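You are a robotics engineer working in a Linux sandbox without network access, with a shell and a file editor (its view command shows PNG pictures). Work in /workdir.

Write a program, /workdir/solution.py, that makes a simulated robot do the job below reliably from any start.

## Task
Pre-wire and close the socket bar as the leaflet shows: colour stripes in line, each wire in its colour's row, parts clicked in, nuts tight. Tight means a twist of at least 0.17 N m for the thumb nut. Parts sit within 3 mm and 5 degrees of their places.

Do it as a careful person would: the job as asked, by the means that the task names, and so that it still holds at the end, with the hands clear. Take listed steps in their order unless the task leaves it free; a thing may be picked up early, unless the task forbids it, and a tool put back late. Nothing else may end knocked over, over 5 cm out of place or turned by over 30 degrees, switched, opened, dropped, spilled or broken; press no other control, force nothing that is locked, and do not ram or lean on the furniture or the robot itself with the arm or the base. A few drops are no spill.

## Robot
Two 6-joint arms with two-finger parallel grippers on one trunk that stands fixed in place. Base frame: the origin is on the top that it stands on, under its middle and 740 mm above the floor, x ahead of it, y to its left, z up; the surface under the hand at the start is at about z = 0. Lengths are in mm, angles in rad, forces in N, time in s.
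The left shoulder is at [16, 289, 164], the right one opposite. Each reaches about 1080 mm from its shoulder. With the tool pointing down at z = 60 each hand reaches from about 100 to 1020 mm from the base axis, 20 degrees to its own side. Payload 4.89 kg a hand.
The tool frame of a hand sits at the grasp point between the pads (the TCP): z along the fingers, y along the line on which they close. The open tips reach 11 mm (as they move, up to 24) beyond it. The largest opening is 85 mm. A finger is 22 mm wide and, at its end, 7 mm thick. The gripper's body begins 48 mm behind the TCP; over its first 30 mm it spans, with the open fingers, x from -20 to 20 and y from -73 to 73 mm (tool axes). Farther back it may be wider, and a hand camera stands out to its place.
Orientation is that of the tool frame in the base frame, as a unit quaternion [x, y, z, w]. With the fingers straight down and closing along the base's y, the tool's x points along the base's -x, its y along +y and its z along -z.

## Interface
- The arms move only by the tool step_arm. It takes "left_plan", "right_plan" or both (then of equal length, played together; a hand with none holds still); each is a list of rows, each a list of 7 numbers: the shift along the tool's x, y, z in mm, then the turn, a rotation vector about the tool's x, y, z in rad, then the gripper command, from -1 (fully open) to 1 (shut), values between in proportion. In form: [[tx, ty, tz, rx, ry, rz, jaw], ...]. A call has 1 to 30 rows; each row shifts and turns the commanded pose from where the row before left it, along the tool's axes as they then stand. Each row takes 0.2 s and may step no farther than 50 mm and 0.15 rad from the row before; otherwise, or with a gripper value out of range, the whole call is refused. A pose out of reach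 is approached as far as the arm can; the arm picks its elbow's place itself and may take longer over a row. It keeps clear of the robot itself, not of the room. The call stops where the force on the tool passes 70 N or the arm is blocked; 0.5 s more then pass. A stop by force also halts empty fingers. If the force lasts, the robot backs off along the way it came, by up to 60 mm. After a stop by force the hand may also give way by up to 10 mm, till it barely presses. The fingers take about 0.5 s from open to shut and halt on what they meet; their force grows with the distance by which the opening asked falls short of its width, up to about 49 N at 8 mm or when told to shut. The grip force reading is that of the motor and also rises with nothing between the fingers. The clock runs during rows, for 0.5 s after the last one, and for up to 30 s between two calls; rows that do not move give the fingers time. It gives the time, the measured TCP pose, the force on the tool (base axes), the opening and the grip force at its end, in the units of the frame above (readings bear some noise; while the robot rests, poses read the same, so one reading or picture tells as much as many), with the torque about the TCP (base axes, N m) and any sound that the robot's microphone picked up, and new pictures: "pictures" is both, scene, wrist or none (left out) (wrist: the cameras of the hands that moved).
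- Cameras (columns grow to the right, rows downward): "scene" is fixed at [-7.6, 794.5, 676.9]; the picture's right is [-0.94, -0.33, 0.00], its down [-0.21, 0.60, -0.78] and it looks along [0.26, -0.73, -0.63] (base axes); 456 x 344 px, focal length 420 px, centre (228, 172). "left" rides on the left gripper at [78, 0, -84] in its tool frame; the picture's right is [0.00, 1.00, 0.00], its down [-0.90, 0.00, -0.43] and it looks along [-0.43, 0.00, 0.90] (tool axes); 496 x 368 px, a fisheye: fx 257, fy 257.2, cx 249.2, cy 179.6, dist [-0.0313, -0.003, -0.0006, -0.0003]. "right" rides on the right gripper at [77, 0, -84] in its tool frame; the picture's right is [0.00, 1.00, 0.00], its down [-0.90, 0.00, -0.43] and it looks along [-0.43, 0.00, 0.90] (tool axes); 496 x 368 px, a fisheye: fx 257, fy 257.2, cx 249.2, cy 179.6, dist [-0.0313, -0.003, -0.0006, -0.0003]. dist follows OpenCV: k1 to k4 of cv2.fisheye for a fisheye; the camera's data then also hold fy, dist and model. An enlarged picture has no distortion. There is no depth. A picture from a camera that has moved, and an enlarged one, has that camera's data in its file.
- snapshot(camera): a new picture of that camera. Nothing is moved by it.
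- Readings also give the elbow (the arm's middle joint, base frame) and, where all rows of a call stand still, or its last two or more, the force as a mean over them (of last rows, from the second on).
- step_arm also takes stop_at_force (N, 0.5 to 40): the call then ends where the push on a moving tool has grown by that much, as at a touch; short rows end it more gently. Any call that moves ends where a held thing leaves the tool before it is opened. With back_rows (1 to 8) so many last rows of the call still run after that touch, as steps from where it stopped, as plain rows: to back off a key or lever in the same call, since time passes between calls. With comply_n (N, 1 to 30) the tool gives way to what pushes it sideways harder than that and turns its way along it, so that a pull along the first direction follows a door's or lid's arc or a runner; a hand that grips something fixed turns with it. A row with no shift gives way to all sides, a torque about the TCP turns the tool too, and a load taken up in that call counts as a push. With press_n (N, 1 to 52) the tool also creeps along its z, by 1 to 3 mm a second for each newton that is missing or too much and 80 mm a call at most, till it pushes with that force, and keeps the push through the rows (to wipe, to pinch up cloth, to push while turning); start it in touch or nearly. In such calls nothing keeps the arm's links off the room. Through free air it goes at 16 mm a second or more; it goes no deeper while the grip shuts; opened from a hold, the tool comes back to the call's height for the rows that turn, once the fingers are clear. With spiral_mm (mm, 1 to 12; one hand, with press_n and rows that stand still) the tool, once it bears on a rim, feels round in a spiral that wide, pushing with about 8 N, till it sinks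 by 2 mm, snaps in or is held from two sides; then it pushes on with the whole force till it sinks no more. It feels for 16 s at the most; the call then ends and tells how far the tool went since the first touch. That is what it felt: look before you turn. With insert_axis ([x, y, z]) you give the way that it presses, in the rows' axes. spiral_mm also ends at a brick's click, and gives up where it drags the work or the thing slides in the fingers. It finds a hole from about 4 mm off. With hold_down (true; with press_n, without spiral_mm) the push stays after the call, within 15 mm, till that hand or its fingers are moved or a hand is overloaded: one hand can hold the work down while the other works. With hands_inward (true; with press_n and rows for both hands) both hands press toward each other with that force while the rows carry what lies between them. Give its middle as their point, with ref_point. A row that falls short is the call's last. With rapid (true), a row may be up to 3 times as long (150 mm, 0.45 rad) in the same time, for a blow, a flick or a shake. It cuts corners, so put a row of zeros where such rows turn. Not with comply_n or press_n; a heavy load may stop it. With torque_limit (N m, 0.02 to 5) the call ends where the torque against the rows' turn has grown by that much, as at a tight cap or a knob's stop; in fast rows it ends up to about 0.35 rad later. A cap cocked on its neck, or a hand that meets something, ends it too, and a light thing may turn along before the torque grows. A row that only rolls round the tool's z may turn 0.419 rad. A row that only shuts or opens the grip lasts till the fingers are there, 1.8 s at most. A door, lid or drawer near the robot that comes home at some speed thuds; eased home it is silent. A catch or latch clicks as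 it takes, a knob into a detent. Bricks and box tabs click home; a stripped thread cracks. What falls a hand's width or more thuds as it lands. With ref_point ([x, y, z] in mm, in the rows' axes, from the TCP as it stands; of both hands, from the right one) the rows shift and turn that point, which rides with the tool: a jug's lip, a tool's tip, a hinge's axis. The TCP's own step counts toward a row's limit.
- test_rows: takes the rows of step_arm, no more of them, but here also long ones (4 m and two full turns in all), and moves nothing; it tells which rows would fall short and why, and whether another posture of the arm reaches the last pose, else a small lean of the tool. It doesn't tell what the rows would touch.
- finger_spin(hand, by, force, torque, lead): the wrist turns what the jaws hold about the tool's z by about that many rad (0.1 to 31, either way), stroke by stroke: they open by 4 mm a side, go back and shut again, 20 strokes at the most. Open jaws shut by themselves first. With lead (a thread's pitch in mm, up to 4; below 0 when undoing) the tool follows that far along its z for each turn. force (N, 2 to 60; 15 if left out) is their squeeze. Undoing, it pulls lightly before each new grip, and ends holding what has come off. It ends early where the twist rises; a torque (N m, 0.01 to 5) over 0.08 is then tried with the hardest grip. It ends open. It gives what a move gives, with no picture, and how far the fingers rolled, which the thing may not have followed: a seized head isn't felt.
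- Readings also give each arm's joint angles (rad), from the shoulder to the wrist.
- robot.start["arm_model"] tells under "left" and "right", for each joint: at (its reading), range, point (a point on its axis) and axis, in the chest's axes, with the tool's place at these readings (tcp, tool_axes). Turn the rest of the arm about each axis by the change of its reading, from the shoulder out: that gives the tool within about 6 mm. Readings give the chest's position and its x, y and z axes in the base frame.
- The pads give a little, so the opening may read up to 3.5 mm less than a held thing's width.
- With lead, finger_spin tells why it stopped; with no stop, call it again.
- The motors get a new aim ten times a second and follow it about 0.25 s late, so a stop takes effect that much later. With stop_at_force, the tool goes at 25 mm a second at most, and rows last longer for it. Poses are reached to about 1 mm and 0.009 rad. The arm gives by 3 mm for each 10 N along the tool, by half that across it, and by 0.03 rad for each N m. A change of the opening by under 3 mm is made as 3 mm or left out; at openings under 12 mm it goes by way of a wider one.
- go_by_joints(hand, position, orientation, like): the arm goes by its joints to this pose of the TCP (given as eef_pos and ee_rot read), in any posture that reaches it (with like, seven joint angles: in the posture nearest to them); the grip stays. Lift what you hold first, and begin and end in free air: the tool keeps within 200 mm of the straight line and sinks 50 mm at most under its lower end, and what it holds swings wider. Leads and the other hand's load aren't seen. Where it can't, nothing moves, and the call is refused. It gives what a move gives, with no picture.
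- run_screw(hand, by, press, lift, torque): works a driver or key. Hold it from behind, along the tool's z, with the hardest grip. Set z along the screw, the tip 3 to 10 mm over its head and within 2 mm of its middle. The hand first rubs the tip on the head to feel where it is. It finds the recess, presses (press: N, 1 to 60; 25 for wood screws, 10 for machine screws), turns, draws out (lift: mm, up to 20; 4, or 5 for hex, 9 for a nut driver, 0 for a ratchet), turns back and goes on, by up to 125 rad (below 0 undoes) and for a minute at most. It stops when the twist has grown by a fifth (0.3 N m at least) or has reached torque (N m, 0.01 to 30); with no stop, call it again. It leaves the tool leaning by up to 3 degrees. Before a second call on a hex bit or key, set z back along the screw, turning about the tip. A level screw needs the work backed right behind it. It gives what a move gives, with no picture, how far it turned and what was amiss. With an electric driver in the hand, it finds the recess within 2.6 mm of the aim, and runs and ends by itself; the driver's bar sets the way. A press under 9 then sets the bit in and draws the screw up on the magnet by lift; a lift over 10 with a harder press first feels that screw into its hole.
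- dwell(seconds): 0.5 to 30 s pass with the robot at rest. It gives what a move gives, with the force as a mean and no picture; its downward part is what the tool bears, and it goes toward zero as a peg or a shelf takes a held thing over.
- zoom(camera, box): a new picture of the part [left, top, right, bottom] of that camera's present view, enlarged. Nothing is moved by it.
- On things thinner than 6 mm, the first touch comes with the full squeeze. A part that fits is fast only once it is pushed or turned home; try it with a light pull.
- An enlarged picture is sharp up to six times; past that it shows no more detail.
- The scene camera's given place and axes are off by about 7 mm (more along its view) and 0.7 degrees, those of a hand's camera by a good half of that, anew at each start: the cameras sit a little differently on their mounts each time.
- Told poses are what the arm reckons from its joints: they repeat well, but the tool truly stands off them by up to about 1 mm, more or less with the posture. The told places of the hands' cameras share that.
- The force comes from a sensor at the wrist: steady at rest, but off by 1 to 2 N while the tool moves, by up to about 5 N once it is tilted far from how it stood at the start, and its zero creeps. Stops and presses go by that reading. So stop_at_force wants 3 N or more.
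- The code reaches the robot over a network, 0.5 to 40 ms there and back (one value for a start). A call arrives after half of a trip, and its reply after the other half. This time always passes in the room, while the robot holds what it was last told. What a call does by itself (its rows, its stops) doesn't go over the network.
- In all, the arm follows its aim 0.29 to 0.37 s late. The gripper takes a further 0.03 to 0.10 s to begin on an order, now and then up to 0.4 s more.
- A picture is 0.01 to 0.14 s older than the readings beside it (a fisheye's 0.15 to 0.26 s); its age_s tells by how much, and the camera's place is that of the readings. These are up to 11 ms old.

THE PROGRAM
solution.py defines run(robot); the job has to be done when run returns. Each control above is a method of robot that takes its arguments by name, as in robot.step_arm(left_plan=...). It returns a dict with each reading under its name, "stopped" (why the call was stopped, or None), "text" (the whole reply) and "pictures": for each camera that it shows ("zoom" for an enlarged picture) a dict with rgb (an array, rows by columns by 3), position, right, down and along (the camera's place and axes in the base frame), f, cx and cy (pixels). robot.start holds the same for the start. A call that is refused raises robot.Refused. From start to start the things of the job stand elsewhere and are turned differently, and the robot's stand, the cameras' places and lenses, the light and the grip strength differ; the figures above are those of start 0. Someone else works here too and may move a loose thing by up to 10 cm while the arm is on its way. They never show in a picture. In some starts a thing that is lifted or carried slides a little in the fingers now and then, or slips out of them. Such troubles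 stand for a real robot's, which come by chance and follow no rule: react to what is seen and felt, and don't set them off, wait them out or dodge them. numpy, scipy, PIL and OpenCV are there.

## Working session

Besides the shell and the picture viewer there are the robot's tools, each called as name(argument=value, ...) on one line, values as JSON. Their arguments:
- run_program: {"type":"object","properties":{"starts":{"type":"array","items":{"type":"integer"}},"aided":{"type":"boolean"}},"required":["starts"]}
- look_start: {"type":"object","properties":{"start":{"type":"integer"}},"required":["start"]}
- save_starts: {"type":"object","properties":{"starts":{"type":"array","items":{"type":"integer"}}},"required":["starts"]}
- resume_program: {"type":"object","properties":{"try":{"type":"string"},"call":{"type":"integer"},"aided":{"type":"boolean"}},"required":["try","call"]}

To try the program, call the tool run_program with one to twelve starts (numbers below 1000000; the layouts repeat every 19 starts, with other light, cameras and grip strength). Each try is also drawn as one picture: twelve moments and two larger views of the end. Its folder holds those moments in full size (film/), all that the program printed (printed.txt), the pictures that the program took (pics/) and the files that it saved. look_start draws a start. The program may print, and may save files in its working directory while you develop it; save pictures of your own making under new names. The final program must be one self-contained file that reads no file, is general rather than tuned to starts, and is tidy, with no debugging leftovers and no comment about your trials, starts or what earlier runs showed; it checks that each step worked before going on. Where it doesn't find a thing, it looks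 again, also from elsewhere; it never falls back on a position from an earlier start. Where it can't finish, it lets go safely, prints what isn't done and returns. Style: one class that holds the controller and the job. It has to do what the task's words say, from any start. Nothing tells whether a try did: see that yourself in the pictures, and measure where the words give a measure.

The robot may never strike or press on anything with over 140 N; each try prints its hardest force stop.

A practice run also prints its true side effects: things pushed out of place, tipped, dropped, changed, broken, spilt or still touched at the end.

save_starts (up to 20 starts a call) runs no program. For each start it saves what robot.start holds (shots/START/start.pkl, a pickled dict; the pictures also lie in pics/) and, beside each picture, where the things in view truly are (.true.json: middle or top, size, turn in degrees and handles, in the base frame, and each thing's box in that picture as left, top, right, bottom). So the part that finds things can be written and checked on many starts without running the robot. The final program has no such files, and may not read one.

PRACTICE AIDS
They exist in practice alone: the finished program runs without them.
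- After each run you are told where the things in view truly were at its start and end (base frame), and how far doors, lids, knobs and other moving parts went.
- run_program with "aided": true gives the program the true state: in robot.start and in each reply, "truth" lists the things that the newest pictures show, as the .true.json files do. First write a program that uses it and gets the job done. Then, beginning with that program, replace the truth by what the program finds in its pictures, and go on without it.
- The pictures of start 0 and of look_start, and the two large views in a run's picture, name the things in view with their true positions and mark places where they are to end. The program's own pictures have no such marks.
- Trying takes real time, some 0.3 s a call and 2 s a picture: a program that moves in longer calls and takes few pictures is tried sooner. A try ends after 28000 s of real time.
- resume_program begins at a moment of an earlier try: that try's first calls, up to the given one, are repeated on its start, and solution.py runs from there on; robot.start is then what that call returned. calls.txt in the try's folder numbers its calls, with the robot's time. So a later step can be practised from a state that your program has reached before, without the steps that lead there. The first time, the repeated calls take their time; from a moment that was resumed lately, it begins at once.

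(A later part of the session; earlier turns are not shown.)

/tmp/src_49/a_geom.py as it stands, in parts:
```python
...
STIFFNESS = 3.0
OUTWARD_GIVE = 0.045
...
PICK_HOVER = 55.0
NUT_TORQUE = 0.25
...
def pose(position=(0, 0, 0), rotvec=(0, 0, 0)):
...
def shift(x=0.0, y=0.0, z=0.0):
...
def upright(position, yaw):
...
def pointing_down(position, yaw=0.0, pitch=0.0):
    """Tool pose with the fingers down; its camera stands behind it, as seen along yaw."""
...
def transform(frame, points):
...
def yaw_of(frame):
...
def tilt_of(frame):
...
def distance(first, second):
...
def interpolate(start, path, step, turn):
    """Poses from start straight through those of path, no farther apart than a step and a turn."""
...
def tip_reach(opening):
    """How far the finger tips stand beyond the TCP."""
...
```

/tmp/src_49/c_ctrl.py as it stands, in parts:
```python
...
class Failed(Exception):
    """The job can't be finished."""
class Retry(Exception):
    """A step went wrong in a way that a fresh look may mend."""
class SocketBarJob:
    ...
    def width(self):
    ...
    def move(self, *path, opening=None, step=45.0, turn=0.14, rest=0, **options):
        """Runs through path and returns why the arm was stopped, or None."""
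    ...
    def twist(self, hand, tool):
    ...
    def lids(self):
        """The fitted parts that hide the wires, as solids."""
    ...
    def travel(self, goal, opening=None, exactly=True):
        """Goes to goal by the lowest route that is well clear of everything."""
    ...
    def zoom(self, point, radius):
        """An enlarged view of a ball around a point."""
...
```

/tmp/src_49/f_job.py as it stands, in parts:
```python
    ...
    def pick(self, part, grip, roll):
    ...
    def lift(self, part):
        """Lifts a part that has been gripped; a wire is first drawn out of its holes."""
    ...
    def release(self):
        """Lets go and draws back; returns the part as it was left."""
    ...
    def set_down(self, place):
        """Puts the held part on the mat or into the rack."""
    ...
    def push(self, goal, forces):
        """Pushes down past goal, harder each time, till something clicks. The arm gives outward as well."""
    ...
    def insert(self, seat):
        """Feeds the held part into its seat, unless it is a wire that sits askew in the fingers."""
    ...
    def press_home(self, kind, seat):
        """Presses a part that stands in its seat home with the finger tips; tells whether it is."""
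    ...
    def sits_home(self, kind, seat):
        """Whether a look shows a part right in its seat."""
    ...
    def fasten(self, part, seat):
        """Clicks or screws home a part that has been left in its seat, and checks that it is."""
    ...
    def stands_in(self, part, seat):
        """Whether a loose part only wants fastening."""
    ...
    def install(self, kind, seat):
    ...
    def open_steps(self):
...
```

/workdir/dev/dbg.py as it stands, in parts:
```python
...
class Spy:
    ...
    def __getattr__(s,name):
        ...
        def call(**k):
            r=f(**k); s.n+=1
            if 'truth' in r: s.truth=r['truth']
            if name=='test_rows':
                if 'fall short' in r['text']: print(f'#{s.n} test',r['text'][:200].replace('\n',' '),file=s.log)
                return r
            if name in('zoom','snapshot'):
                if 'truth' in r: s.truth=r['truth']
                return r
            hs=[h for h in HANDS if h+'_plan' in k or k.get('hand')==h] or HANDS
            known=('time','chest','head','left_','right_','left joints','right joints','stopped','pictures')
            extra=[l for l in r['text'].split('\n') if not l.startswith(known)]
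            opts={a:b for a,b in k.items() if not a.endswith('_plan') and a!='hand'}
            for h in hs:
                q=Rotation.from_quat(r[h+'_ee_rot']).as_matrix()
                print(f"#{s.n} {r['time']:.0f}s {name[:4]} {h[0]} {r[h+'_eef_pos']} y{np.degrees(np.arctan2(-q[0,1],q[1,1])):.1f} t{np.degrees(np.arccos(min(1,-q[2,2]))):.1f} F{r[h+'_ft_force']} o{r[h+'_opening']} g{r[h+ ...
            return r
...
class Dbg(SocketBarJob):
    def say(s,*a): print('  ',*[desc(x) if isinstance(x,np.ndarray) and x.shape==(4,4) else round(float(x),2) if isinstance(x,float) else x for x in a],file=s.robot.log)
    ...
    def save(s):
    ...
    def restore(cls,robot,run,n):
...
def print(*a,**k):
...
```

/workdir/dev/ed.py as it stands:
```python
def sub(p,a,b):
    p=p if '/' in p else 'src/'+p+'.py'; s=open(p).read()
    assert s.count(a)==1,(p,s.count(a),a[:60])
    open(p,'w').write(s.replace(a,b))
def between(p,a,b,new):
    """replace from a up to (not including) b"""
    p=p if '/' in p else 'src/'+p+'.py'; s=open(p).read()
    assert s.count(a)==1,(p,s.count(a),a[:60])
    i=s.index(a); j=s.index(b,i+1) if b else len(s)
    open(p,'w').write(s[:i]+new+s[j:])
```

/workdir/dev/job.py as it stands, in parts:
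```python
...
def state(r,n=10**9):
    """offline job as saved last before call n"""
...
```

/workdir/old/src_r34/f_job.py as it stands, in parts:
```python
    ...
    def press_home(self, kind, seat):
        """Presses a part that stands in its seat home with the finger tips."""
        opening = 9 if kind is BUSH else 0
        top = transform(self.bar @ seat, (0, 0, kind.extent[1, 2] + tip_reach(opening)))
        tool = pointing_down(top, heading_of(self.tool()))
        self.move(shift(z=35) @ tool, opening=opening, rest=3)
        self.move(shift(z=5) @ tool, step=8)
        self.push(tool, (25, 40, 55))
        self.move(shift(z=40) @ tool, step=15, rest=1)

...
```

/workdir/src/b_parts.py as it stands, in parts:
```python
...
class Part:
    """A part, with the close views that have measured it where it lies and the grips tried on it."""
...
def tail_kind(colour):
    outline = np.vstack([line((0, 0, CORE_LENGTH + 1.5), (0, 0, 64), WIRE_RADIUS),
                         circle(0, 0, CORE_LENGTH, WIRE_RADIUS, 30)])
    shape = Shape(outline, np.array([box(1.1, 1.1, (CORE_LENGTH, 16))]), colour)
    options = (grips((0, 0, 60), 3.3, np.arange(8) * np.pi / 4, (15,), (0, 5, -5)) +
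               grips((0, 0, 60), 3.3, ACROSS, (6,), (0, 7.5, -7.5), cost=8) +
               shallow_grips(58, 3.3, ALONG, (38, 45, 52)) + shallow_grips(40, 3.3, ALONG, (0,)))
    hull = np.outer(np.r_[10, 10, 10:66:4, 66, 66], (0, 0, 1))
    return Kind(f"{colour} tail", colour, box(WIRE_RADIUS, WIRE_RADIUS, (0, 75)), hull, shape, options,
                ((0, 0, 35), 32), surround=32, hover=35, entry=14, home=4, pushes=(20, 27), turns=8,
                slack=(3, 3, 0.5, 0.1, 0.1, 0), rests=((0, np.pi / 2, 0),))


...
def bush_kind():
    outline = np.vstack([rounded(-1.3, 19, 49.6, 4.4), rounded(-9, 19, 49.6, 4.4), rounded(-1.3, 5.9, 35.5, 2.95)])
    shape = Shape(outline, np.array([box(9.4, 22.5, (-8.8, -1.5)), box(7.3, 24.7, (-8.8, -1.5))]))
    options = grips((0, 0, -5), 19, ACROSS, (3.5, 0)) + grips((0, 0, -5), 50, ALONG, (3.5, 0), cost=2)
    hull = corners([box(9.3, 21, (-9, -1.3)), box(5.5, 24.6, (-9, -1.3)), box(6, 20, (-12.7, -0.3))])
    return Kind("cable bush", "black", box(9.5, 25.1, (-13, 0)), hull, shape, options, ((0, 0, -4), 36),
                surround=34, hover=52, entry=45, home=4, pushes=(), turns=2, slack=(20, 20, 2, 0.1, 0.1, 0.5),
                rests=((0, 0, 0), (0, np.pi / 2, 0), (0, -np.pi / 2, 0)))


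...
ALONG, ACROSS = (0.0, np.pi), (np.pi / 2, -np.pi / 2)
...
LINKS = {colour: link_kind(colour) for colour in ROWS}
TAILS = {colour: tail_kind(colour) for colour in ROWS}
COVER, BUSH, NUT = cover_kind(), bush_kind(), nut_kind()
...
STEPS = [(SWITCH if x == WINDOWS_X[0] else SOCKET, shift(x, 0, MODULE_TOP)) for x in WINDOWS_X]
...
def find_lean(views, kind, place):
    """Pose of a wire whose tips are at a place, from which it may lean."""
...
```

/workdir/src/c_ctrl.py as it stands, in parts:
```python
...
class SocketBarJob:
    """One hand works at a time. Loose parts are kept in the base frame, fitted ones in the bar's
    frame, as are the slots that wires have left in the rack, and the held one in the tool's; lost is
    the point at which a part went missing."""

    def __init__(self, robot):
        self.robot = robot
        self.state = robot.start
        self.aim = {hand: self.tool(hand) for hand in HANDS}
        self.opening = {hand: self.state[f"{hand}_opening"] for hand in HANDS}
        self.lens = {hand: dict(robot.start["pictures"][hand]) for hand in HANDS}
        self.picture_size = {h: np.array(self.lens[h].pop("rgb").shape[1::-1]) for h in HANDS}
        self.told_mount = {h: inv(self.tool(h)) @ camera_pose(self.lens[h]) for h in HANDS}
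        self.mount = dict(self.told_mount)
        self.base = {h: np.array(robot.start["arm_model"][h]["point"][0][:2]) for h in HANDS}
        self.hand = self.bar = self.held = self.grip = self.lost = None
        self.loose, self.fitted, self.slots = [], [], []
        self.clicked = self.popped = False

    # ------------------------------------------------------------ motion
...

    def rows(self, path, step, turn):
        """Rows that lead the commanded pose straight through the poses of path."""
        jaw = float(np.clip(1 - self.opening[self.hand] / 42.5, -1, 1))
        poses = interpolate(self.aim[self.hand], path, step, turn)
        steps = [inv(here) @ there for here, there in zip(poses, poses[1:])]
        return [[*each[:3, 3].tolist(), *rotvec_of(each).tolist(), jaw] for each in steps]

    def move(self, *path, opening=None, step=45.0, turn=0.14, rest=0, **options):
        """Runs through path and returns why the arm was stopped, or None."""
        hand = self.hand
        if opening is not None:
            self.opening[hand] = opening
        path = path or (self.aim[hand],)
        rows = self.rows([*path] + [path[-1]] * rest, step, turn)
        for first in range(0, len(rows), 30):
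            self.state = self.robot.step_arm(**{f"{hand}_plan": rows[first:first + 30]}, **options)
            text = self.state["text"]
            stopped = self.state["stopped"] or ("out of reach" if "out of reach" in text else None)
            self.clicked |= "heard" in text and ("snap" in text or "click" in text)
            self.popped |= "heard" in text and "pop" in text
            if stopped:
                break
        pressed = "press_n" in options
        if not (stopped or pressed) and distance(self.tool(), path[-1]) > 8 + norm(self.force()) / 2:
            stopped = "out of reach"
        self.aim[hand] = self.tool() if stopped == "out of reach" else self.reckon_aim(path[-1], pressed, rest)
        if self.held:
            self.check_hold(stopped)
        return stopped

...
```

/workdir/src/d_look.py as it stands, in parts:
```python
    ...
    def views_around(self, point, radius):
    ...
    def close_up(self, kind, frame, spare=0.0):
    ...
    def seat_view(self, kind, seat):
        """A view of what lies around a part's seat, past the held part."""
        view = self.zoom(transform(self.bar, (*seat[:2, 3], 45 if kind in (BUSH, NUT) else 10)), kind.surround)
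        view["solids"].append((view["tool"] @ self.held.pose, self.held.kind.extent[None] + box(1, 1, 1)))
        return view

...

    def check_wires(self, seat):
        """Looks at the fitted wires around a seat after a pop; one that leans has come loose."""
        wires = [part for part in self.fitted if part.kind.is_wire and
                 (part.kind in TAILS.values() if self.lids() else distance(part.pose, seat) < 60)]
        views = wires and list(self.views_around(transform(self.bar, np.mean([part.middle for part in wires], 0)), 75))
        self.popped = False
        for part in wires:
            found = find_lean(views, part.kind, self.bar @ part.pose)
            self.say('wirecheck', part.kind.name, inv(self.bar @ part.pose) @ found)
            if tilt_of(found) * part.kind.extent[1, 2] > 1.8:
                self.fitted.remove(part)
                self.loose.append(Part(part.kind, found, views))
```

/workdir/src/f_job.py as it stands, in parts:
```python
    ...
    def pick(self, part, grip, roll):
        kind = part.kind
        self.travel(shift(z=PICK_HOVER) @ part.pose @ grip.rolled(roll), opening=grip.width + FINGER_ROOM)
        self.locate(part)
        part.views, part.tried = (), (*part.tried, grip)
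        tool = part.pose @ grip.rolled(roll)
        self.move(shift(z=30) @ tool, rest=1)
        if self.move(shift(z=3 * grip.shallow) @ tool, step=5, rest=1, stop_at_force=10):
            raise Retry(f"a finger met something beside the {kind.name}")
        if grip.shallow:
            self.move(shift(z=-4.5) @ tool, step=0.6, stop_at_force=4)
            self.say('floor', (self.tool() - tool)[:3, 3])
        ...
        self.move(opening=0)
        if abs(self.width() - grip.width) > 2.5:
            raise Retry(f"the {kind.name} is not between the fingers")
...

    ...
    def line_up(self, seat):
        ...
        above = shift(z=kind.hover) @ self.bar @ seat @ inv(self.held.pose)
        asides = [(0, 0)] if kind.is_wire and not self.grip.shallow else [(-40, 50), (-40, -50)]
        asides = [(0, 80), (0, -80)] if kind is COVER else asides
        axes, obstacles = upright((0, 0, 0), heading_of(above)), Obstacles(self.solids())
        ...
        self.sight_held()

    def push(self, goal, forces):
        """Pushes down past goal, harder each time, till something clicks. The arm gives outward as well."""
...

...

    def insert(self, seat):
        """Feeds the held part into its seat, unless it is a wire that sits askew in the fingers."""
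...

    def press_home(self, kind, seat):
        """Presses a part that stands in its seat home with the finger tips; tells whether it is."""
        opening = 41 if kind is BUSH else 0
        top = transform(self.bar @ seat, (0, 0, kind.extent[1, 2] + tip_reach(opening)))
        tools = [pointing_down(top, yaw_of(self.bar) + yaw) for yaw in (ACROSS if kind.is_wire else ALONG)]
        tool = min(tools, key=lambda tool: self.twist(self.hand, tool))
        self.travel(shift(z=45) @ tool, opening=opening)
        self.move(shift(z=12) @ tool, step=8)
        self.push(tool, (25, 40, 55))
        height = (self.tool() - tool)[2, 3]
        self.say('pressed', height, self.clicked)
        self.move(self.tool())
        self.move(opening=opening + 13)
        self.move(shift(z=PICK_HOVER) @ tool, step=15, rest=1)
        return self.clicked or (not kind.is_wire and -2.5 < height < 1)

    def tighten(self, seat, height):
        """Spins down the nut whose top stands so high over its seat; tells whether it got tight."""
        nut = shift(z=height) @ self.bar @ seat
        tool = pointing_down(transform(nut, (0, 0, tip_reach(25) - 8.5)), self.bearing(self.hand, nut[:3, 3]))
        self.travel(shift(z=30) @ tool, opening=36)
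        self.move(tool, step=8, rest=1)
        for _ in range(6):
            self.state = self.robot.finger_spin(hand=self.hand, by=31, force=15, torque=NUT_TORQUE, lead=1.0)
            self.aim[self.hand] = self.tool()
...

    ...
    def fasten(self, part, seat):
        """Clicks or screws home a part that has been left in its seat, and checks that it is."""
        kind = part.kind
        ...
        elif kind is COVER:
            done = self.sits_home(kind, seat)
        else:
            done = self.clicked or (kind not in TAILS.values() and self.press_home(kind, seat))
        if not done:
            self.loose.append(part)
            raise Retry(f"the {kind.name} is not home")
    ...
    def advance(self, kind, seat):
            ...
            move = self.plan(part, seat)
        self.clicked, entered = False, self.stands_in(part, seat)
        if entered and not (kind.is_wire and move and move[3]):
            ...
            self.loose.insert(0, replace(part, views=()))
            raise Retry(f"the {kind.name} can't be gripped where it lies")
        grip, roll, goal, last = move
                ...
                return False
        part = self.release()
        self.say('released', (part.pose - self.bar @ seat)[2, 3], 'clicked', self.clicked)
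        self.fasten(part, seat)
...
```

```bash
cd /workdir && PYTHONPATH=dev python3 - <<'EOP'
from ed import *
sub('f_job','''        asides = [(0, 0)] if kind.is_wire and not self.grip.shallow else [(-40, 50), (-40, -50)]
''','''        aside = 40 + 0.75 * self.grip.width if kind is BUSH else 50
        asides = [(0, 0)] if kind.is_wire and not self.grip.shallow else [(-40, aside), (-40, -aside)]
''')
sub('d_look','45 if kind in (BUSH, NUT) else 10','50 if kind in (BUSH, NUT) else 10')
sub('b_parts','surround=34, hover=52','surround=38, hover=52')
between('f_job','    def press_home','    def tighten','''    def press_home(self, kind, seat):
        """Presses a part that stands in its seat home with the finger tips; tells whether it is.

        The tips curl inward under load, so they take the bush at two corners, well away from the tails.
        """
        opening, yaws = 0, ACROSS if kind.is_wire else ALONG
        if kind is BUSH:
            opening, yaws = 40, [yaw + skew for yaw in ALONG for skew in (0.58, -0.58)]
        top = transform(self.bar @ seat, (0, 0, kind.extent[1, 2] + tip_reach(opening)))
        tools = [pointing_down(top, yaw_of(self.bar) + yaw) for yaw in yaws]
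        tool = min(tools, key=lambda tool: self.twist(self.hand, tool))
        self.travel(shift(z=45) @ tool, opening=opening)
        self.move(shift(z=12) @ tool, step=8, rest=1)
        self.clicked = False
        self.push(shift(z=-12) @ self.aim[self.hand], (25, 40, 55))
        height = (self.tool() - tool)[2, 3]
        self.say('pressed', height, self.clicked)
        self.move(self.tool())
        self.move(opening=opening + 13)
        self.move(shift(z=PICK_HOVER) @ tool, step=15, rest=1)
        return self.clicked or (not kind.is_wire and -2.5 < height < 1)

''')
sub('f_job','''            done = self.sits_home(kind, seat)
        else:
''','''            done = self.sits_home(kind, seat)
        elif kind is BUSH:
            done = self.press_home(kind, seat)
        else:
''')
EOP
cat > dev/t10.py <<'EOP'
def run(robot):
    j=Dbg.restore(robot,'50.210',584)
    try:
        for c,off in (('blue',-7.5),('red',7.5),('green',0)):
            part=[p for p in j.loose if p.kind is TAILS[c]][0]; seat=[s for k,s in STEPS if k is part.kind][0]
            G=pointing_down((0,off,77.8),np.pi/2)
            if j.twist(j.hand,part.pose@G)>1.6: G=pointing_down((0,off,77.8),-np.pi/2)
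            j.travel(shift(z=40)@part.pose@G,opening=14); j.move(part.pose@G,step=5,rest=1); j.close_up(part.kind,part.pose@shift(z=25))
            j.clicked=False; j.move(opening=0); j.move(rest=2)
            for T in interpolate(part.pose,[j.bar@seat],9,0.008)[1:]:
                if not j.clicked: j.move(T@G); j.say(c,'lean',np.degrees(tilt_of(T)))
            j.push(j.bar@seat@G,(5,10,20)); j.move(j.tool())
            j.move(opening=14); j.move(shift(z=50)@j.tool(),step=20)
    except Exception: print(traceback.format_exc()[-600:])
EOP
./mk t10
```

```text
(no output)
```

resume_program(try="050_start210", call=584)

```text
start 210: the program ran to its end; ended at 924 s after 25 calls; force stops 0; side effects: none; picture: runs/052_start210/film.png
truly, at the start (base frame, mm): back cover middle [440.0, -110.0, 28.0], turned -89.0 degrees; switch module middle [230.0, 13.0, 21.0], turned -180.0 degrees; socket module middle [248.0, 172.0, 21.0], turned -72.0 degrees; socket module middle [141.0, 270.0, 13.0], turned -42.0 degrees; socket module middle [346.0, 49.0, 21.0], turned -171.0 degrees; green link wire middle [280.0, -332.0, 24.0], turned -90.0 degrees; green link wire middle [280.0, -386.0, 24.0], turned -90.0 degrees; green link wire middle [280.0, -440.0, 24.0], turned -90.0 degrees; blue link wire middle [325.0, -332.0, 24.0], turned -90.0 degrees; blue link wire middle [325.0, -386.0, 24.0], turned -90.0 degrees; blue link wire middle [325.0, -440.0, 24.0], turned -90.0 degrees; red link wire middle [235.0, -332.0, 24.0], turned -90.0 degrees; red link wire middle [235.0, -386.0, 24.0], turned -90.0 degrees; red link wire middle [235.0, -440.0, 24.0], turned -90.0 degrees; red tail wire middle [233.0, -480.0, 45.0], turned -90.0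 degrees; green tail wire middle [278.0, -480.0, 45.0], turned -90.0 degrees
truly, at the end (base frame, mm): back cover middle [300.0, -132.0, 41.0], turned -90.0 degrees; switch module middle [300.0, -59.0, 22.0], turned -90.0 degrees; socket module middle [300.0, -155.0, 22.0], turned -90.0 degrees; socket module middle [300.0, -107.0, 22.0], turned -90.0 degrees; socket module middle [300.0, -203.0, 22.0], turned -90.0 degrees; green link wire middle [300.0, -179.0, 41.0], turned -90.0 degrees; green link wire middle [300.0, -131.0, 41.0], turned -90.0 degrees; green link wire middle [300.0, -83.0, 41.0], turned -90.0 degrees; blue link wire middle [315.0, -131.0, 41.0], turned -90.0 degrees; blue link wire middle [315.0, -83.0, 41.0], turned -90.0 degrees; blue link wire middle [315.0, -179.0, 41.0], turned -90.0 degrees; red link wire middle [285.0, -179.0, 41.0], turned 90.0 degrees; red link wire middle [285.0, -83.0, 41.0], turned 90.0 degrees; red link wire middle [285.0, -131.0, 41.0], turned -90.0 degrees; red tail wire middle [285.0, -47.0, 63.0], turned 45.0 degrees; green tail wire middle [300.0, -47.0, 63.0], turned -46.0 degrees
```

```bash
cd /workdir; grep -v view runs/052_start210/log.txt | cut -c1-120
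```

```text
#585 894s step r [324.0, -51.3, 143.7] y-0.0 t2.3 F[1.1, 0.3, 1.2] o13.9 g0.0  
#586 896s step r [323.6, -50.2, 103.9] y0.1 t2.8 F[1.1, 0.4, 0.7] o13.9 g0.1  
#588 898s step r [323.6, -49.8, 104.1] y0.2 t2.9 F[1.1, 3.1, 0.5] o3.6 g31.8   heard: snap
#589 899s step r [323.6, -49.9, 104.1] y0.1 t2.9 F[1.3, 2.7, 0.7] o3.6 g31.9  
#590 900s step r [323.6, -49.9, 104.1] y0.2 t2.8 F[1.5, 2.6, 0.6] o3.6 g32.0  
#591 901s step r [323.5, -50.2, 103.9] y0.1 t2.8 F[1.0, -0.1, 0.7] o13.9 g0.2  
#592 902s step r [323.8, -50.1, 154.4] y0.1 t2.9 F[0.6, 0.5, -0.2] o13.9 g0.1  
#593 905s step r [282.0, -51.1, 144.4] y-0.1 t4.1 F[1.4, 0.6, 0.4] o13.9 g0.1  
#594 907s step r [282.0, -50.3, 104.4] y-0.1 t4.4 F[1.1, -0.4, 1.2] o13.9 g0.0  
#596 908s step r [282.0, -50.3, 104.4] y-0.1 t4.4 F[1.3, -0.4, 1.7] o3.6 g32.5  
#597 910s step r [282.0, -50.3, 104.4] y-0.1 t4.4 F[1.3, -0.5, 1.6] o3.6 g32.0  
#598 910s step r [280.9, -49.7, 104.5] y-0.1 t3.9 F[1.1, 2.2, 0.7] o3.6 g31.9   heard: snap
   red lean 3.82
#599 911s step r [280.8, -49.5, 104.5] y-0.1 t3.8 F[0.8, 1.1, 0.6] o3.6 g32.3  
#600 912s step r [280.9, -49.5, 104.4] y-0.1 t3.8 F[1.8, 0.2, 0.5] o13.9 g0.1  
#601 914s step r [280.5, -49.9, 154.7] y-0.1 t3.8 F[0.6, -0.1, 0.0] o13.9 g0.0  
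#602 916s step r [303.5, -49.1, 143.9] y0.1 t3.7 F[0.5, 0.3, 0.0] o13.9 g0.0  
#603 919s step r [304.3, -48.8, 103.5] y0.1 t3.7 F[1.2, 0.5, 1.0] o13.9 g0.1  
#605 920s step r [304.3, -48.5, 103.8] y-0.0 t4.2 F[0.2, 1.8, 2.0] o3.6 g31.4   heard: pop, snap
#606 921s step r [304.3, -48.5, 103.8] y-0.0 t4.2 F[0.3, 1.4, 2.0] o3.6 g32.4  
#607 922s step r [304.3, -48.6, 103.8] y-0.0 t4.2 F[0.2, 1.6, 1.8] o3.6 g31.8  
#608 923s step r [304.4, -48.6, 103.8] y-0.0 t4.2 F[0.9, -0.1, 1.2] o13.9 g0.2  
#609 924s step r [304.5, -49.1, 153.8] y-0.0 t4.2 F[0.9, -0.1, 0.1] o13.9 g0.2  
```

```bash
cd /workdir && python3 - <<'EOP'
import glob,re
from collections import Counter
for f in sorted(glob.glob('runs/04[469]_start*/log.txt')+glob.glob('runs/050_start*/log.txt')):
    step=None; c={}
    for l in open(f):
        if '=====' in l: step=' '.join(l.split()[1:4]); c.setdefault(step,[])
        if 'heard' in l: c.setdefault(step,[]).append(l.split('heard:')[1].strip()[:30])
    print(f.split('/')[1][1:].replace('_start','.'),{k:v for k,v in c.items() if v!=([] if k and ('cover' in k or 'nut' in k) else ['snap'])})
EOP
```

```text
44.1 {'10 red link': []}
44.10 {'9 red link': ['thud', 'snap']}
44.12 {}
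44.14 {}
44.16 {'17 cable bush': ['pop, pop, pop', 'snap']}
44.17 {}
44.18 {}
44.2 {}
44.4 {}
44.6 {'14 red tail': ['pop']}
44.7 {'3 socket module': []}
44.9 {'17 cable bush': ['pop', 'snap']}
46.1 {}
46.10 {'8 green link': []}
46.16 {'17 cable bush': ['snap', 'pop']}
46.6 {}
46.7 {}
49.200 {'17 cable bush': ['pop', 'pop, pop', 'snap']}
49.201 {}
49.202 {}
49.203 {}
49.204 {}
49.205 {}
49.206 {}
49.207 {}
49.208 {'15 blue tail': ['pop']}
49.209 {'19 thumb nut': ['pop, pop, pop', 'snap, snap']}
50.208 {}
50.209 {}
50.210 {'17 cable bush': ['pop, pop', 'pop', 'snap'], '15 green tail': []}
50.211 {'17 cable bush': ['snap, pop']}
50.212 {}
50.213 {}
50.214 {}
50.215 {}
50.216 {'17 cable bush': ['pop', 'snap']}
50.217 {'17 cable bush': ['snap, pop']}
50.218 {}
50.219 {}
```

```bash
cd /workdir && PYTHONPATH=dev python3 - <<'EOP'
from ed import *
sub('c_ctrl','''frame, as are the slots that wires have left in the rack, and the held one in the tool's; lost is
    the point at which a part went missing."""''','''frame, as are the slots that wires have left in the rack, and the held one in the tool's; lost is
    the point at which a part went missing, latched the number of clicks heard less that of pops."""''')
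sub('c_ctrl','''        self.clicked = self.popped = False
''','''        self.clicked, self.latched = False, 0
''')
sub('c_ctrl','''    def rows(self, path, step, turn):''','''    def take_in(self, reply):
        """Keeps the readings of a reply and counts its sounds."""
        self.state, heard = reply, reply["text"].partition("heard")[2]
        clicks = heard.count("snap") + heard.count("click")
        self.clicked |= clicks > 0
        self.latched += clicks - heard.replace("stopped", "").count("pop")

    def rows(self, path, step, turn):''')
sub('c_ctrl','''heard.replace("stopped", "").count("pop")''','''heard.count("pop")''')
between('c_ctrl','''            self.state = self.robot.step_arm(''','''            if stopped:
                break''','''            self.take_in(self.robot.step_arm(**{f"{hand}_plan": rows[first:first + 30]}, **options))
            stopped = self.state["stopped"] or ("out of reach" if "out of reach" in self.state["text"] else None)
''')
between('d_look','''
    def check_wires''',None,'')
sub('b_parts','ACROSS, (6,), (0, 7.5, -7.5), cost=8)','ACROSS, (6,), np.arange(-8, 9, 2), cost=8)')
between('f_job','    def push(self, goal, forces):','    def insert','''    def push(self, goal, force):
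        """Pushes down past goal with about a force. The arm gives outward as well."""
        bearing = self.bearing(self.hand, goal[:3, 3])
        give = np.array([OUTWARD_GIVE * np.cos(bearing), OUTWARD_GIVE * np.sin(bearing), 1 / STIFFNESS])
        self.move(shift(*-force * give) @ goal, step=2)

    def push_held(self, seat):
        """Pushes the held part on if it has entered its seat; tells whether it may be let go, which a wire
        may only once it has clicked."""
        kind, aim, goal = self.held.kind, self.aim[self.hand], self.bar @ seat @ inv(self.held.pose)
        if not (self.clicked or -8 < (self.tool() - goal)[2, 3] < kind.home):
            return False
        for force in kind.pushes:
            if not self.clicked:
                self.push(shift(z=(goal - aim)[2, 3]) @ aim, force)
        self.move(self.tool())
        return self.clicked or not kind.is_wire

    def straighten(self, seat):
        """Rights the held wire, which leans in its seat, bit by bit till it clicks."""
        goal = upright((self.bar @ seat)[:3, 3], yaw_of(self.tool() @ self.held.pose)) @ inv(self.held.pose)
        for tool in interpolate(self.aim[self.hand], [goal], 1.2, 0.02)[1:]:
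            if not self.clicked:
                self.move(tool)
        self.push_held(seat)

''')
sub('f_job','''with the finger tips; tells whether it is.

''','''with the finger tips.

''')
between('f_job','''        self.clicked = False
        self.push(shift(z=-12)''','    def tighten','''        goal, latched = shift(z=-12) @ self.aim[self.hand], self.latched
        for force in (20, 30) if kind.is_wire else (25, 38, 50, 62):
            if self.latched <= latched:
                self.push(goal, force)
        self.say('pressed', (self.tool() - tool)[2, 3], self.latched - latched)
        self.move(self.tool())
        self.move(opening=opening + 13)
        self.move(shift(z=PICK_HOVER) @ tool, step=15, rest=1)

''')
sub('f_job','''self.state = self.robot.finger_spin(hand=self.hand, by=31, force=15, torque=NUT_TORQUE, lead=1.0)''','''self.take_in(self.robot.finger_spin(hand=self.hand, by=31, force=15, torque=NUT_TORQUE, lead=1.0))''')
between('f_job','''        elif kind is BUSH:
            done =''','''        if not done:''','''        else:
            if kind is BUSH or not (self.clicked or kind in TAILS.values()):
                self.press_home(kind, seat)
            done = self.clicked or kind.is_wire or self.unlatched() < 0
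''')
sub('f_job','''        """Clicks or screws home a part that has been left in its seat, and checks that it is."""''','''        """Clicks or screws home a part that has been left in its seat, and checks that it is. A wire that
        hasn't clicked is left to be mended."""''')
between('f_job','''        self.clicked, entered = False''','''        part = self.release()
        self.say('released\'''','''        self.clicked, entered = False, self.stands_in(part, seat)
        if entered and not (kind.is_wire and move):
            self.loose.remove(part)
            self.fasten(replace(part, views=()), seat)
            return True
        if move is None:
            self.loose.remove(part)
            self.loose.insert(0, replace(part, views=()))
            raise Retry(f"the {kind.name} can't be gripped where it lies")
        grip, roll, goal, last = move
        if part.views[0]["hand"] != self.hand:
            return False
        self.pick(part, grip, roll)
        if entered:
            self.straighten(seat)
        else:
            self.lift(part)
            if not (last and self.insert(goal)):
                self.set_down(self.slots[-1].pose if last else goal)
                return False
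''')
sub('f_job','''    def prepare(self):''','''    def unlatched(self):
        """How many of the fitted parts have yet to click."""
        return sum(part.kind not in (COVER, NUT) for part in self.fitted) - self.latched

    def mend(self, seat):
        """Fits the wires around a seat anew, those first that lean most, till all have clicked."""
        wires = {part: upright(part.pose[:3, 3], 0) for part in self.fitted if part.kind.is_wire and
                 (part.kind in TAILS.values() if self.lids() else distance(part.pose, seat) < 60)}
        views = wires and list(self.views_around(transform(self.bar, np.mean([part.middle for part in wires], 0)), 75))
        for part, place in wires.items():
            part.pose = inv(self.bar) @ find_lean(views, part.kind, self.bar @ place)
            self.say('wirecheck', part.kind.name, part.pose, self.unlatched())
        for part in sorted(wires, key=lambda part: -tilt_of(part.pose) * part.kind.extent[1, 2]):
            if self.unlatched() > 0:
                self.fitted.remove(part)
                self.loose.append(Part(part.kind, self.bar @ part.pose, views))
                self.install(part.kind, wires[part])

    def prepare(self):''')
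between('f_job','    def open_steps(self):','    def run(self):','''    def open_steps(self):
        return [(kind, seat) for kind, seat in STEPS if all(distance(part.pose, seat) > 1 for part in self.fitted)]

    def assemble(self):
        for kind, seat in self.open_steps():
            self.save()
            self.say('=====', len(self.fitted), kind.name)
            unlatched = max(0, self.unlatched())
            self.install(kind, seat)
            for _ in range(3):
                if self.unlatched() > unlatched:
                    self.mend(seat)
        if self.unlatched() > 0:
            raise Failed("a wire has come loose and does not click in again")

''')
sub('dev/dbg.py','''            if name=='test_rows':
''','''            if name in('zoom','test_rows') and 'heard' in r['text']: print('NOTE heard in',name,r['text'].partition('heard')[2][:40],file=s.log)
            if name=='test_rows':
''')
sub('dev/dbg.py','''        s.state=robot.start; s.robot=Spy''','''        if 'latched' not in s.__dict__: s.latched=0; s.latched=s.unlatched()
        s.state=robot.start; s.robot=Spy''')
EOP
cat > dev/t10.py <<'EOP'
def run(robot):
    j=Dbg.restore(robot,*AT)
    for p in [p for p in j.loose if p.kind.is_wire]: j.loose.remove(p); j.fitted.append(Part(p.kind,inv(j.bar)@p.pose))
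    j.latched=14
    try:
        for _ in range(3):
            if j.unlatched()>0: j.mend(STEPS[17][1])
        print('unlatched',j.unlatched())
    except Exception: print(traceback.format_exc()[-600:])
AT='50.210',584
EOP
./mk t10; grep -h -B1 -A1 heard runs/052_start210/calls.txt | head; python3 - <<'EOP'
import sys,time; sys.path.insert(0,'/workdir/dev')
from job import *
print(len(TAILS['red'].grips), len(LINKS['red'].grips), len(SOCKET.grips))
EOP
```

```text
1108 432 416
```

```bash
cd /workdir && PYTHONPATH=dev python3 - <<'EOP'
from ed import *
sub('c_ctrl','''reply["text"].partition("heard")[2]
''','''reply["text"].partition("heard")[2].partition("\\n")[0]
''')
EOP
./mk t10 && echo ok
```

```text
ok
```

resume_program(try="050_start210", call=584)

```text
start 210: the program ran to its end; ended at 995 s after 43 calls; force stops 0; side effects: none; picture: runs/053_start210/film.png
truly, at the start (base frame, mm): back cover middle [440.0, -110.0, 28.0], turned -89.0 degrees; switch module middle [230.0, 13.0, 21.0], turned -180.0 degrees; socket module middle [248.0, 172.0, 21.0], turned -72.0 degrees; socket module middle [141.0, 270.0, 13.0], turned -42.0 degrees; socket module middle [346.0, 49.0, 21.0], turned -171.0 degrees; green link wire middle [280.0, -332.0, 24.0], turned -90.0 degrees; green link wire middle [280.0, -386.0, 24.0], turned -90.0 degrees; green link wire middle [280.0, -440.0, 24.0], turned -90.0 degrees; blue link wire middle [325.0, -332.0, 24.0], turned -90.0 degrees; blue link wire middle [325.0, -386.0, 24.0], turned -90.0 degrees; blue link wire middle [325.0, -440.0, 24.0], turned -90.0 degrees; red link wire middle [235.0, -332.0, 24.0], turned -90.0 degrees; red link wire middle [235.0, -386.0, 24.0], turned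 -90.0 degrees; red link wire middle [235.0, -440.0, 24.0], turned -90.0 degrees; red tail wire middle [233.0, -480.0, 45.0], turned -90.0 degrees; green tail wire middle [278.0, -480.0, 45.0], turned -90.0 degrees
truly, at the end (base frame, mm): back cover middle [300.0, -132.0, 41.0], turned -90.0 degrees; switch module middle [300.0, -59.0, 22.0], turned -90.0 degrees; red tail wire middle [285.0, -47.0, 63.0], turned 45.0 degrees; green tail wire middle [300.0, -47.0, 63.0], turned -45.0 degrees; blue tail wire middle [315.0, -47.0, 63.0], turned -44.0 degrees; cable bush middle [300.0, -48.0, 66.0], turned 90.0 degrees; thumb nut middle [492.0, -342.0, 16.0], turned 166.0 degrees; thumb nut middle [442.0, -377.0, 16.0], turned 164.0 degrees; socket bar frame middle [300.0, -131.0, 41.0], turned -90.0 degrees; socket bar board middle [345.0, -130.0, 9.0], turned -90.0 degrees; socket bar leaflet middle [620.0, -130.0, 133.0], turned -90.0 degrees
unlatched 0
```

```bash
cd /workdir && grep -v view runs/053_start210/log.txt | grep -E "heard|plan|locate|wirecheck|released|NOTE|RETRY" | cut -c1-130; echo; python3 dev/an.py 50.214 150 40 | sed -n 14,40p
```

```text
   wirecheck green tail [84.   0.   4.9] r[ 3.81 -1.19] yaw -0.04 3
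   wirecheck red tail [84.  15.   4.9] r[ 3.7  -2.07] yaw -0.07 3
   wirecheck blue tail [ 84.  -15.    4.9] r[ 1.41 -2.18] yaw -0.03 3
   plan red tail right last True cost 9.07 w 3.3 lean 0.07 0.0 roll 0 [-0.    2.   77.82] [84.  15.   4.9] r[0. 0.] yaw 0.00
   locate red tail [285.38 -49.27  26.27] r[ 2.92 -0.57] yaw 89.98 0.74 d 1.9 misfit 0.07
#601 930s step r [287.3, -49.6, 104.2] y0.2 t2.9 F[-0.3, 3.1, 1.5] o3.6 g32.3   heard: snap
   released 0.19 clicked True
   plan green tail right last True cost 12.68 w 3.3 lean 0.07 0.0 roll 0 [-0.    2.   77.82] [84.   0.   4.9] r[0. 0.] yaw 180.00
   locate green tail [298.97 -47.43  26.43] r[ 4.51 -1.4 ] yaw 89.91 0.58 d 0.52 misfit 0.12
#612 969s step r [301.7, -48.8, 104.6] y-0.3 t4.0 F[1.0, 0.5, 1.9] o3.6 g31.8   heard: snap
   released 0.27 clicked True
   plan blue tail right last True cost 9.0 w 3.3 lean 0.05 0.0 roll 0 [ 0.   -4.   77.82] [ 84.  -15.    4.9] r[0. 0.] yaw 0.00
   locate blue tail [313.76 -48.38  26.38] r[ 2.13 -1.87] yaw 89.94 0.53 d 1.01 misfit 0.26
#624 992s step r [319.9, -48.3, 103.7] y-0.2 t1.2 F[1.6, 2.7, 0.9] o3.6 g32.6   heard: snap
   released 0.25 clicked True

  1/173 plan socket module right last False cost 11.7 w 45 lean 0.42 0.52 roll -0.24 
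  1/178 inspect socket module [216.33 530.15 16.18] r[0. 0.] yaw -128.31 0.7 d 18.97
  1/187 examine socket module [221.11 520. 31.03] r[ 5.96 -9.09] yaw -123.05 misfit -1 share 0.98 from [220.97 517.16 18.51]
  1/189 plan socket module right last False cost 11.67 w 45 lean 0.42 0.52 roll 0.24 
  1/196 RETRY the socket module is not between the fingers
  1/205 plan socket module left last False cost 9.07 w 45 lean 0.43 0.26 roll 0 
  1/210 inspect socket module [211.72 529.12 15.53] r[0. 0.] yaw -126.75 0.64 d 20.16
  1/221 examine socket module [222.48 520.08 31.05] r[ 6.1 -8.69] yaw -123.76 misfit -1 share 0.88 from [221.06 517.59 18.15]
  1/221 plan socket module left last True cost 9.8 w 45 lean 0.43 0.26 roll 0 
  1/228 RETRY the socket module is not between the fingers
  1/230 plan socket module left last False cost 7.62 w 45 lean 0.43 0.26 roll 0 
  1/253 examine socket module [254.92 553.88 32.79] r[85.5 -8.87] yaw -87.21 misfit 0.96 share 0.4 from [222.61 517.59 18.3 ]
  1/253 RETRY the socket module is not where it was
  1/258 strays [263.24 547.97 11.6 ]
  1/267 examine socket module [263.23 547.53 26.33] r[0. 0.] yaw -123.79 misfit -1 share 0.87 from [263.24 547.97 11.6 ]
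  1/282 entry [-0.13 1.04] [-0.08 -0.11 0.02]
  17/661 released 1.41 clicked False
  17/664 pressed -0.18 True
  17/665 #665 1059s step l [248.1, 203.8, 94.1] y-90.0 t0.2 F[-0.2, 0.0, 0.7] o41.2 g0.1 stopped in row 1 (left hand): the held thing left the tool; the comman
  19/714 #714 1304s step l [202.0, 279.1, 129.7] y-90.2 t0.3 F[-0.4, -0.7, 0.6] o24.8 g43.4 left hand out of reach, approached as far as the arm can: row 9 (ro
```

```bash
cd /workdir; for a in "214 142" "214 169" "214 196" "214 228" "211 120"; do set -- $a; grep -B8 -A2 "^#$2 " runs/050_start$1/log.txt | grep -v view | grep -E "^#|plan|locate" | cut -c1-175 | sed 's/socket module//; s/step //'; echo; done
```

```text
#135 test right hand would fall short: row 4, 5, 6, 7 (row 4: the arm would meet the robot's body; short by 7.0 mm and 0.244 rad; no clear posture reaches the last pose from h
   plan  right last False cost 10.88 w 45 lean 0.42 0.52 roll 0.24 [-0.    9.56  7.56] [-180.  -100.    13.5] r[0. 0.] yaw 0.00
#138 242s r [226.4, 513.1, 94.7] y144.1 t24.3 F[-0.5, 0.1, -0.7] o56.7 g0.0  
   locate  [220.62 519.56  31.18] r[ 5.61 -9.53] yaw -120.22 0.98 d 0.1 misfit 0.19
#140 243s r [227.1, 513.2, 69.0] y144.1 t24.3 F[-0.3, -0.1, -0.9] o56.7 g0.1  
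#141 245s r [227.0, 513.0, 39.4] y144.2 t24.3 F[-0.8, -0.1, -0.9] o56.7 g0.0 {'stop_at_force': 10} 
#142 247s r [227.1, 512.9, 39.5] y144.1 t24.3 F[-0.9, -0.6, -0.6] o48.7 g41.9  
#143 248s r [227.1, 512.9, 39.4] y144.1 t24.3 F[-0.4, -0.4, -1.1] o60.1 g0.0  

   plan  right last False cost 10.98 w 45 lean 0.42 0.52 roll -0.24 [0.   9.56 7.56] [-180.  -100.    13.5] r[0. 0.] yaw -90.00
#165 280s r [227.0, 513.4, 94.3] y-37.5 t24.3 F[0.0, -0.4, 0.0] o56.1 g0.1  
   locate  [220.94 519.63  31.28] r[ 5.83 -9.25] yaw -121.80 1.0 d 0.47 misfit 0.05
#167 281s r [226.8, 513.1, 69.9] y-37.4 t24.3 F[0.6, -0.1, -0.8] o56.1 g0.0  
#168 283s r [227.0, 513.0, 39.7] y-37.5 t23.8 F[-0.5, 0.4, -0.8] o56.1 g0.1 {'stop_at_force': 10} 
#169 285s r [227.0, 513.0, 40.0] y-37.5 t23.8 F[-0.5, -0.2, -0.2] o48.4 g42.3  
#170 286s r [227.1, 513.0, 39.9] y-37.5 t23.8 F[-0.3, -0.1, -0.7] o60.1 g0.1  

#188 test right hand would fall short: row 3, 4, 5, 6, 7 (row 3: the arm would meet the robot's body; short by 13.0 mm and 0.401 rad; no clear posture reaches the last pose fr
#189 test right hand would fall short: row 3, 4, 5, 6, 7 (row 3: the arm would meet the robot's body; short by 13.0 mm and 0.401 rad; no clear posture reaches the last pose fr
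   plan  right last False cost 11.67 w 45 lean 0.42 0.52 roll 0.24 [-0.   10.81  9.72] [-180.  -100.    13.5] r[0. 0.] yaw 0.00
#192 318s r [228.3, 512.2, 96.3] y141.4 t23.9 F[-0.2, -0.4, 0.2] o56.1 g0.0  
   locate  [221.07 520.06  30.91] r[ 5.88 -9.22] yaw -123.04 0.92 d 0.13 misfit 0.21
#194 319s r [227.9, 513.8, 71.6] y141.4 t24.0 F[-0.5, -0.4, -0.4] o56.1 g0.1  
#195 321s r [228.2, 513.3, 41.9] y141.4 t24.0 F[-0.5, -0.6, -0.4] o56.1 g0.1 {'stop_at_force': 10} 
#196 323s r [228.3, 513.2, 42.1] y141.3 t23.9 F[0.3, 0.2, -0.6] o48.0 g42.3  
#197 324s r [228.3, 513.2, 42.1] y141.3 t23.9 F[0.2, -0.5, -0.7] o59.5 g0.1  

   plan  left last True cost 9.8 w 45 lean 0.43 0.26 roll 0 [-5.6   0.   11.88] [24.   0.  14.4] r[0. 0.] yaw 0.00
#224 377s l [225.5, 526.2, 96.2] y57.1 t24.2 F[-1.0, -1.2, 0.8] o56.4 g0.1  
   locate  [222.55 520.04  31.07] r[ 6.23 -8.89] yaw -123.87 1.0 d 0.08 misfit 0.06
#226 378s l [225.6, 526.6, 72.4] y57.2 t24.9 F[-0.9, -0.6, 1.1] o56.4 g0.1  
#227 381s l [226.0, 527.4, 41.7] y57.2 t24.7 F[-1.0, -0.7, 1.3] o56.4 g0.1 {'stop_at_force': 10} 
#228 382s l [226.0, 527.4, 41.7] y57.2 t24.7 F[-1.1, -0.8, 1.0] o0.0 g34.9  
#229 383s l [226.0, 527.4, 41.7] y57.2 t24.7 F[-1.2, -0.7, 1.0] o10.8 g0.0  

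#113 test right hand would fall short: row 5, 6, 7 (row 5: the arm would meet the robot's body; short by 23.0 mm and 0.0 rad; no clear posture reaches the last pose from here;
   plan  right last False cost 9.68 w 45 lean 0.32 0.26 roll 0.24 [-4.95  0.    9.47] [-260.  -140.    13.5] r[0. 0.] yaw -90.00
#116 198s r [188.6, 412.6, 95.9] y-169.8 t18.1 F[0.5, 0.3, 1.3] o56.7 g0.0  
   locate  [183.46 412.42  31.79] r[15.15 -3.98] yaw -166.70 1.0 d 0.13 misfit 0.31
#118 199s r [189.8, 412.3, 70.9] y-170.2 t18.8 F[0.2, 0.6, 1.3] o56.7 g0.1  
#119 201s r [188.8, 412.5, 41.3] y-170.3 t18.6 F[0.4, 0.3, 1.5] o56.7 g0.1 {'stop_at_force': 10} 
#120 203s r [188.9, 412.6, 41.5] y-170.3 t18.6 F[-0.1, 0.1, 1.6] o47.7 g41.1  
#121 204s r [188.9, 412.6, 41.4] y-170.3 t18.6 F[0.0, 0.2, 1.6] o59.2 g0.1  
```

```bash
cd /workdir && grep -E "view (13[0-9]|16[0-9]|19[0-4]|22[2-6])" runs/050_start214/log.txt | tr '\n' ' '; python3 dev/sv.py 50.214 3 0.6 131-139
```

```text
   view 131    view 134    view 139    view 162    view 166    view 193    view 225 
```

View /workdir/dev/a.png

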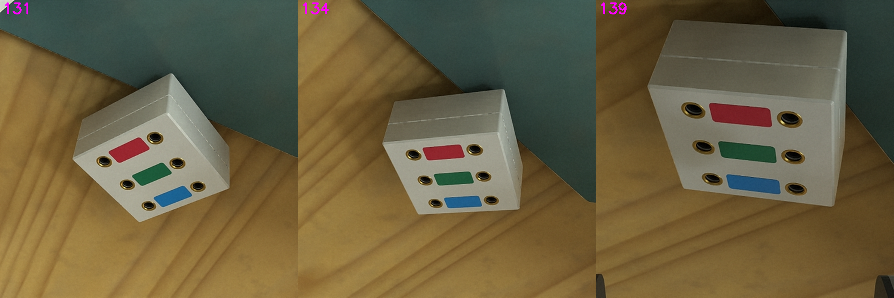

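```bash
cd /workdir && PYTHONPATH=dev python3 - <<'EOP'
from ed import *
sub('f_job','if abs(self.width() - grip.width) > 2.5:','if not -2.5 < self.width() - grip.width < 2.5 + 15 * abs(roll):')
EOP
cat > dev/t10.py <<'EOP'
class T(Dbg):
    def push(s, goal, force):
        super().push(goal, force)
        if not s.held: s.zoom(transform(s.bar,(84,0,65)),40)
def run(robot):
    j=T.restore(robot,*AT)
    try: j.install(*STEPS[17])
    except Exception: print(traceback.format_exc()[-600:])
AT='50.217',491
EOP
./mk t10 && echo ok
```

```text
ok
```

resume_program(try="050_start217", call=491)

```text
start 217: the program ran to its end; ended at 831 s after 33 calls; force stops 0; side effects: none; picture: runs/054_start217/film.png
truly, at the start (base frame, mm): back cover middle [377.0, -3.0, 28.0], turned -88.0 degrees; switch module middle [188.0, 287.0, 21.0], turned -105.0 degrees; socket module middle [169.0, 180.0, 21.0], turned -136.0 degrees; socket module middle [304.0, 363.0, 21.0], turned 90.0 degrees; socket module middle [224.0, 388.0, 21.0], turned 160.0 degrees; green link wire middle [230.0, -182.0, 24.0], turned -90.0 degrees; green link wire middle [230.0, -236.0, 24.0], turned -90.0 degrees; green link wire middle [230.0, -290.0, 24.0], turned -90.0 degrees; blue link wire middle [275.0, -182.0, 24.0], turned -90.0 degrees; blue link wire middle [275.0, -236.0, 24.0], turned -90.0 degrees; blue link wire middle [275.0, -290.0, 24.0], turned -90.0 degrees; red link wire middle [185.0, -182.0, 24.0], turned -90.0 degrees; red link wire middle [185.0, -236.0, 24.0], turned -90.0 degrees; red link wire middle [185.0, -290.0, 24.0], turned -90.0 degrees; red tail wire middle [183.0, -330.0, 45.0], turned -90.0 degrees; green tail wire middle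 [228.0, -330.0, 45.0], turned -90.0 degrees
truly, at the end (base frame, mm): back cover middle [250.0, 20.0, 41.0], turned -90.0 degrees; switch module middle [250.0, 92.0, 22.0], turned -90.0 degrees; red tail wire middle [235.0, 104.0, 63.0], turned 45.0 degrees; green tail wire middle [250.0, 104.0, 63.0], turned -45.0 degrees; blue tail wire middle [265.0, 104.0, 63.0], turned -45.0 degrees; cable bush middle [251.0, 104.0, 66.0], turned 89.0 degrees; thumb nut middle [313.0, -84.0, 16.0], turned -118.0 degrees; thumb nut middle [408.0, -208.0, 16.0], turned -140.0 degrees; socket bar frame middle [250.0, 20.0, 41.0], turned -90.0 degrees; socket bar board middle [295.0, 20.0, 9.0], turned -90.0 degrees; socket bar leaflet middle [561.0, 7.0, 133.0], turned -90.0 degrees
```

```bash
cd /workdir && grep -E "bar|guide" runs/054_start217/log.txt; tail -11 runs/054_start217/log.txt | cut -c1-130; python3 dev/sv.py 54.217 2 0.9 519-526
```

```text
   bar [ 0.07  0.2  -0.56] r[0. 0.] yaw 0.02 1.0
   guide [ 0.67 -0.41  0.  ] r[0. 0.] yaw 0.00 1.0
#516 817s step l [250.8, 104.0, 92.6] y0.0 t0.3 F[-0.9, 0.4, 0.0] o26.8 g0.0  
#517 818s step l [250.6, 104.0, 148.0] y0.0 t0.3 F[-0.6, 0.1, -0.6] o26.8 g0.0  
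   released 1.58 clicked False
#518 822s step l [250.5, 104.7, 138.6] y-57.2 t0.3 F[-0.4, -0.1, 0.1] o40.0 g0.1  
#519 824s step l [250.4, 104.8, 106.0] y-57.2 t0.3 F[-0.5, 0.0, 0.1] o40.0 g0.0  
#520 827s step l [251.0, 105.4, 94.2] y-57.2 t0.3 F[-2.0, 3.7, 21.4] o40.8 g3.2   heard: snap
   view 521
   pressed -0.36 1
#522 828s step l [251.0, 105.8, 94.6] y-57.2 t0.1 F[-0.4, 0.5, 0.1] o40.0 g0.0  
#523 829s step l [251.0, 105.8, 94.5] y-57.2 t0.1 F[-0.5, 0.1, -0.3] o52.8 g0.0  
#524 831s step l [250.9, 105.0, 150.3] y-56.8 t0.3 F[-0.5, 0.2, -0.8] o52.8 g0.0  
```

View /workdir/dev/a.png

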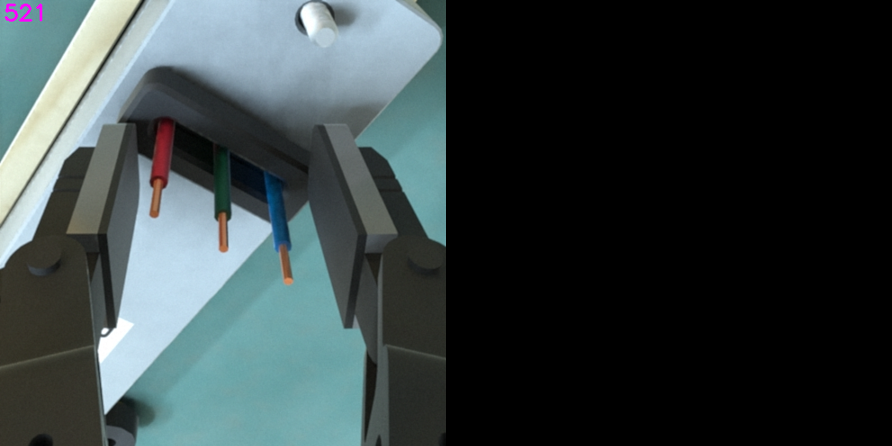

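```bash
cd /workdir && ./mk full && rm -rf /tmp/src_55 && cp -r src /tmp/src_55
```

```text
built
```

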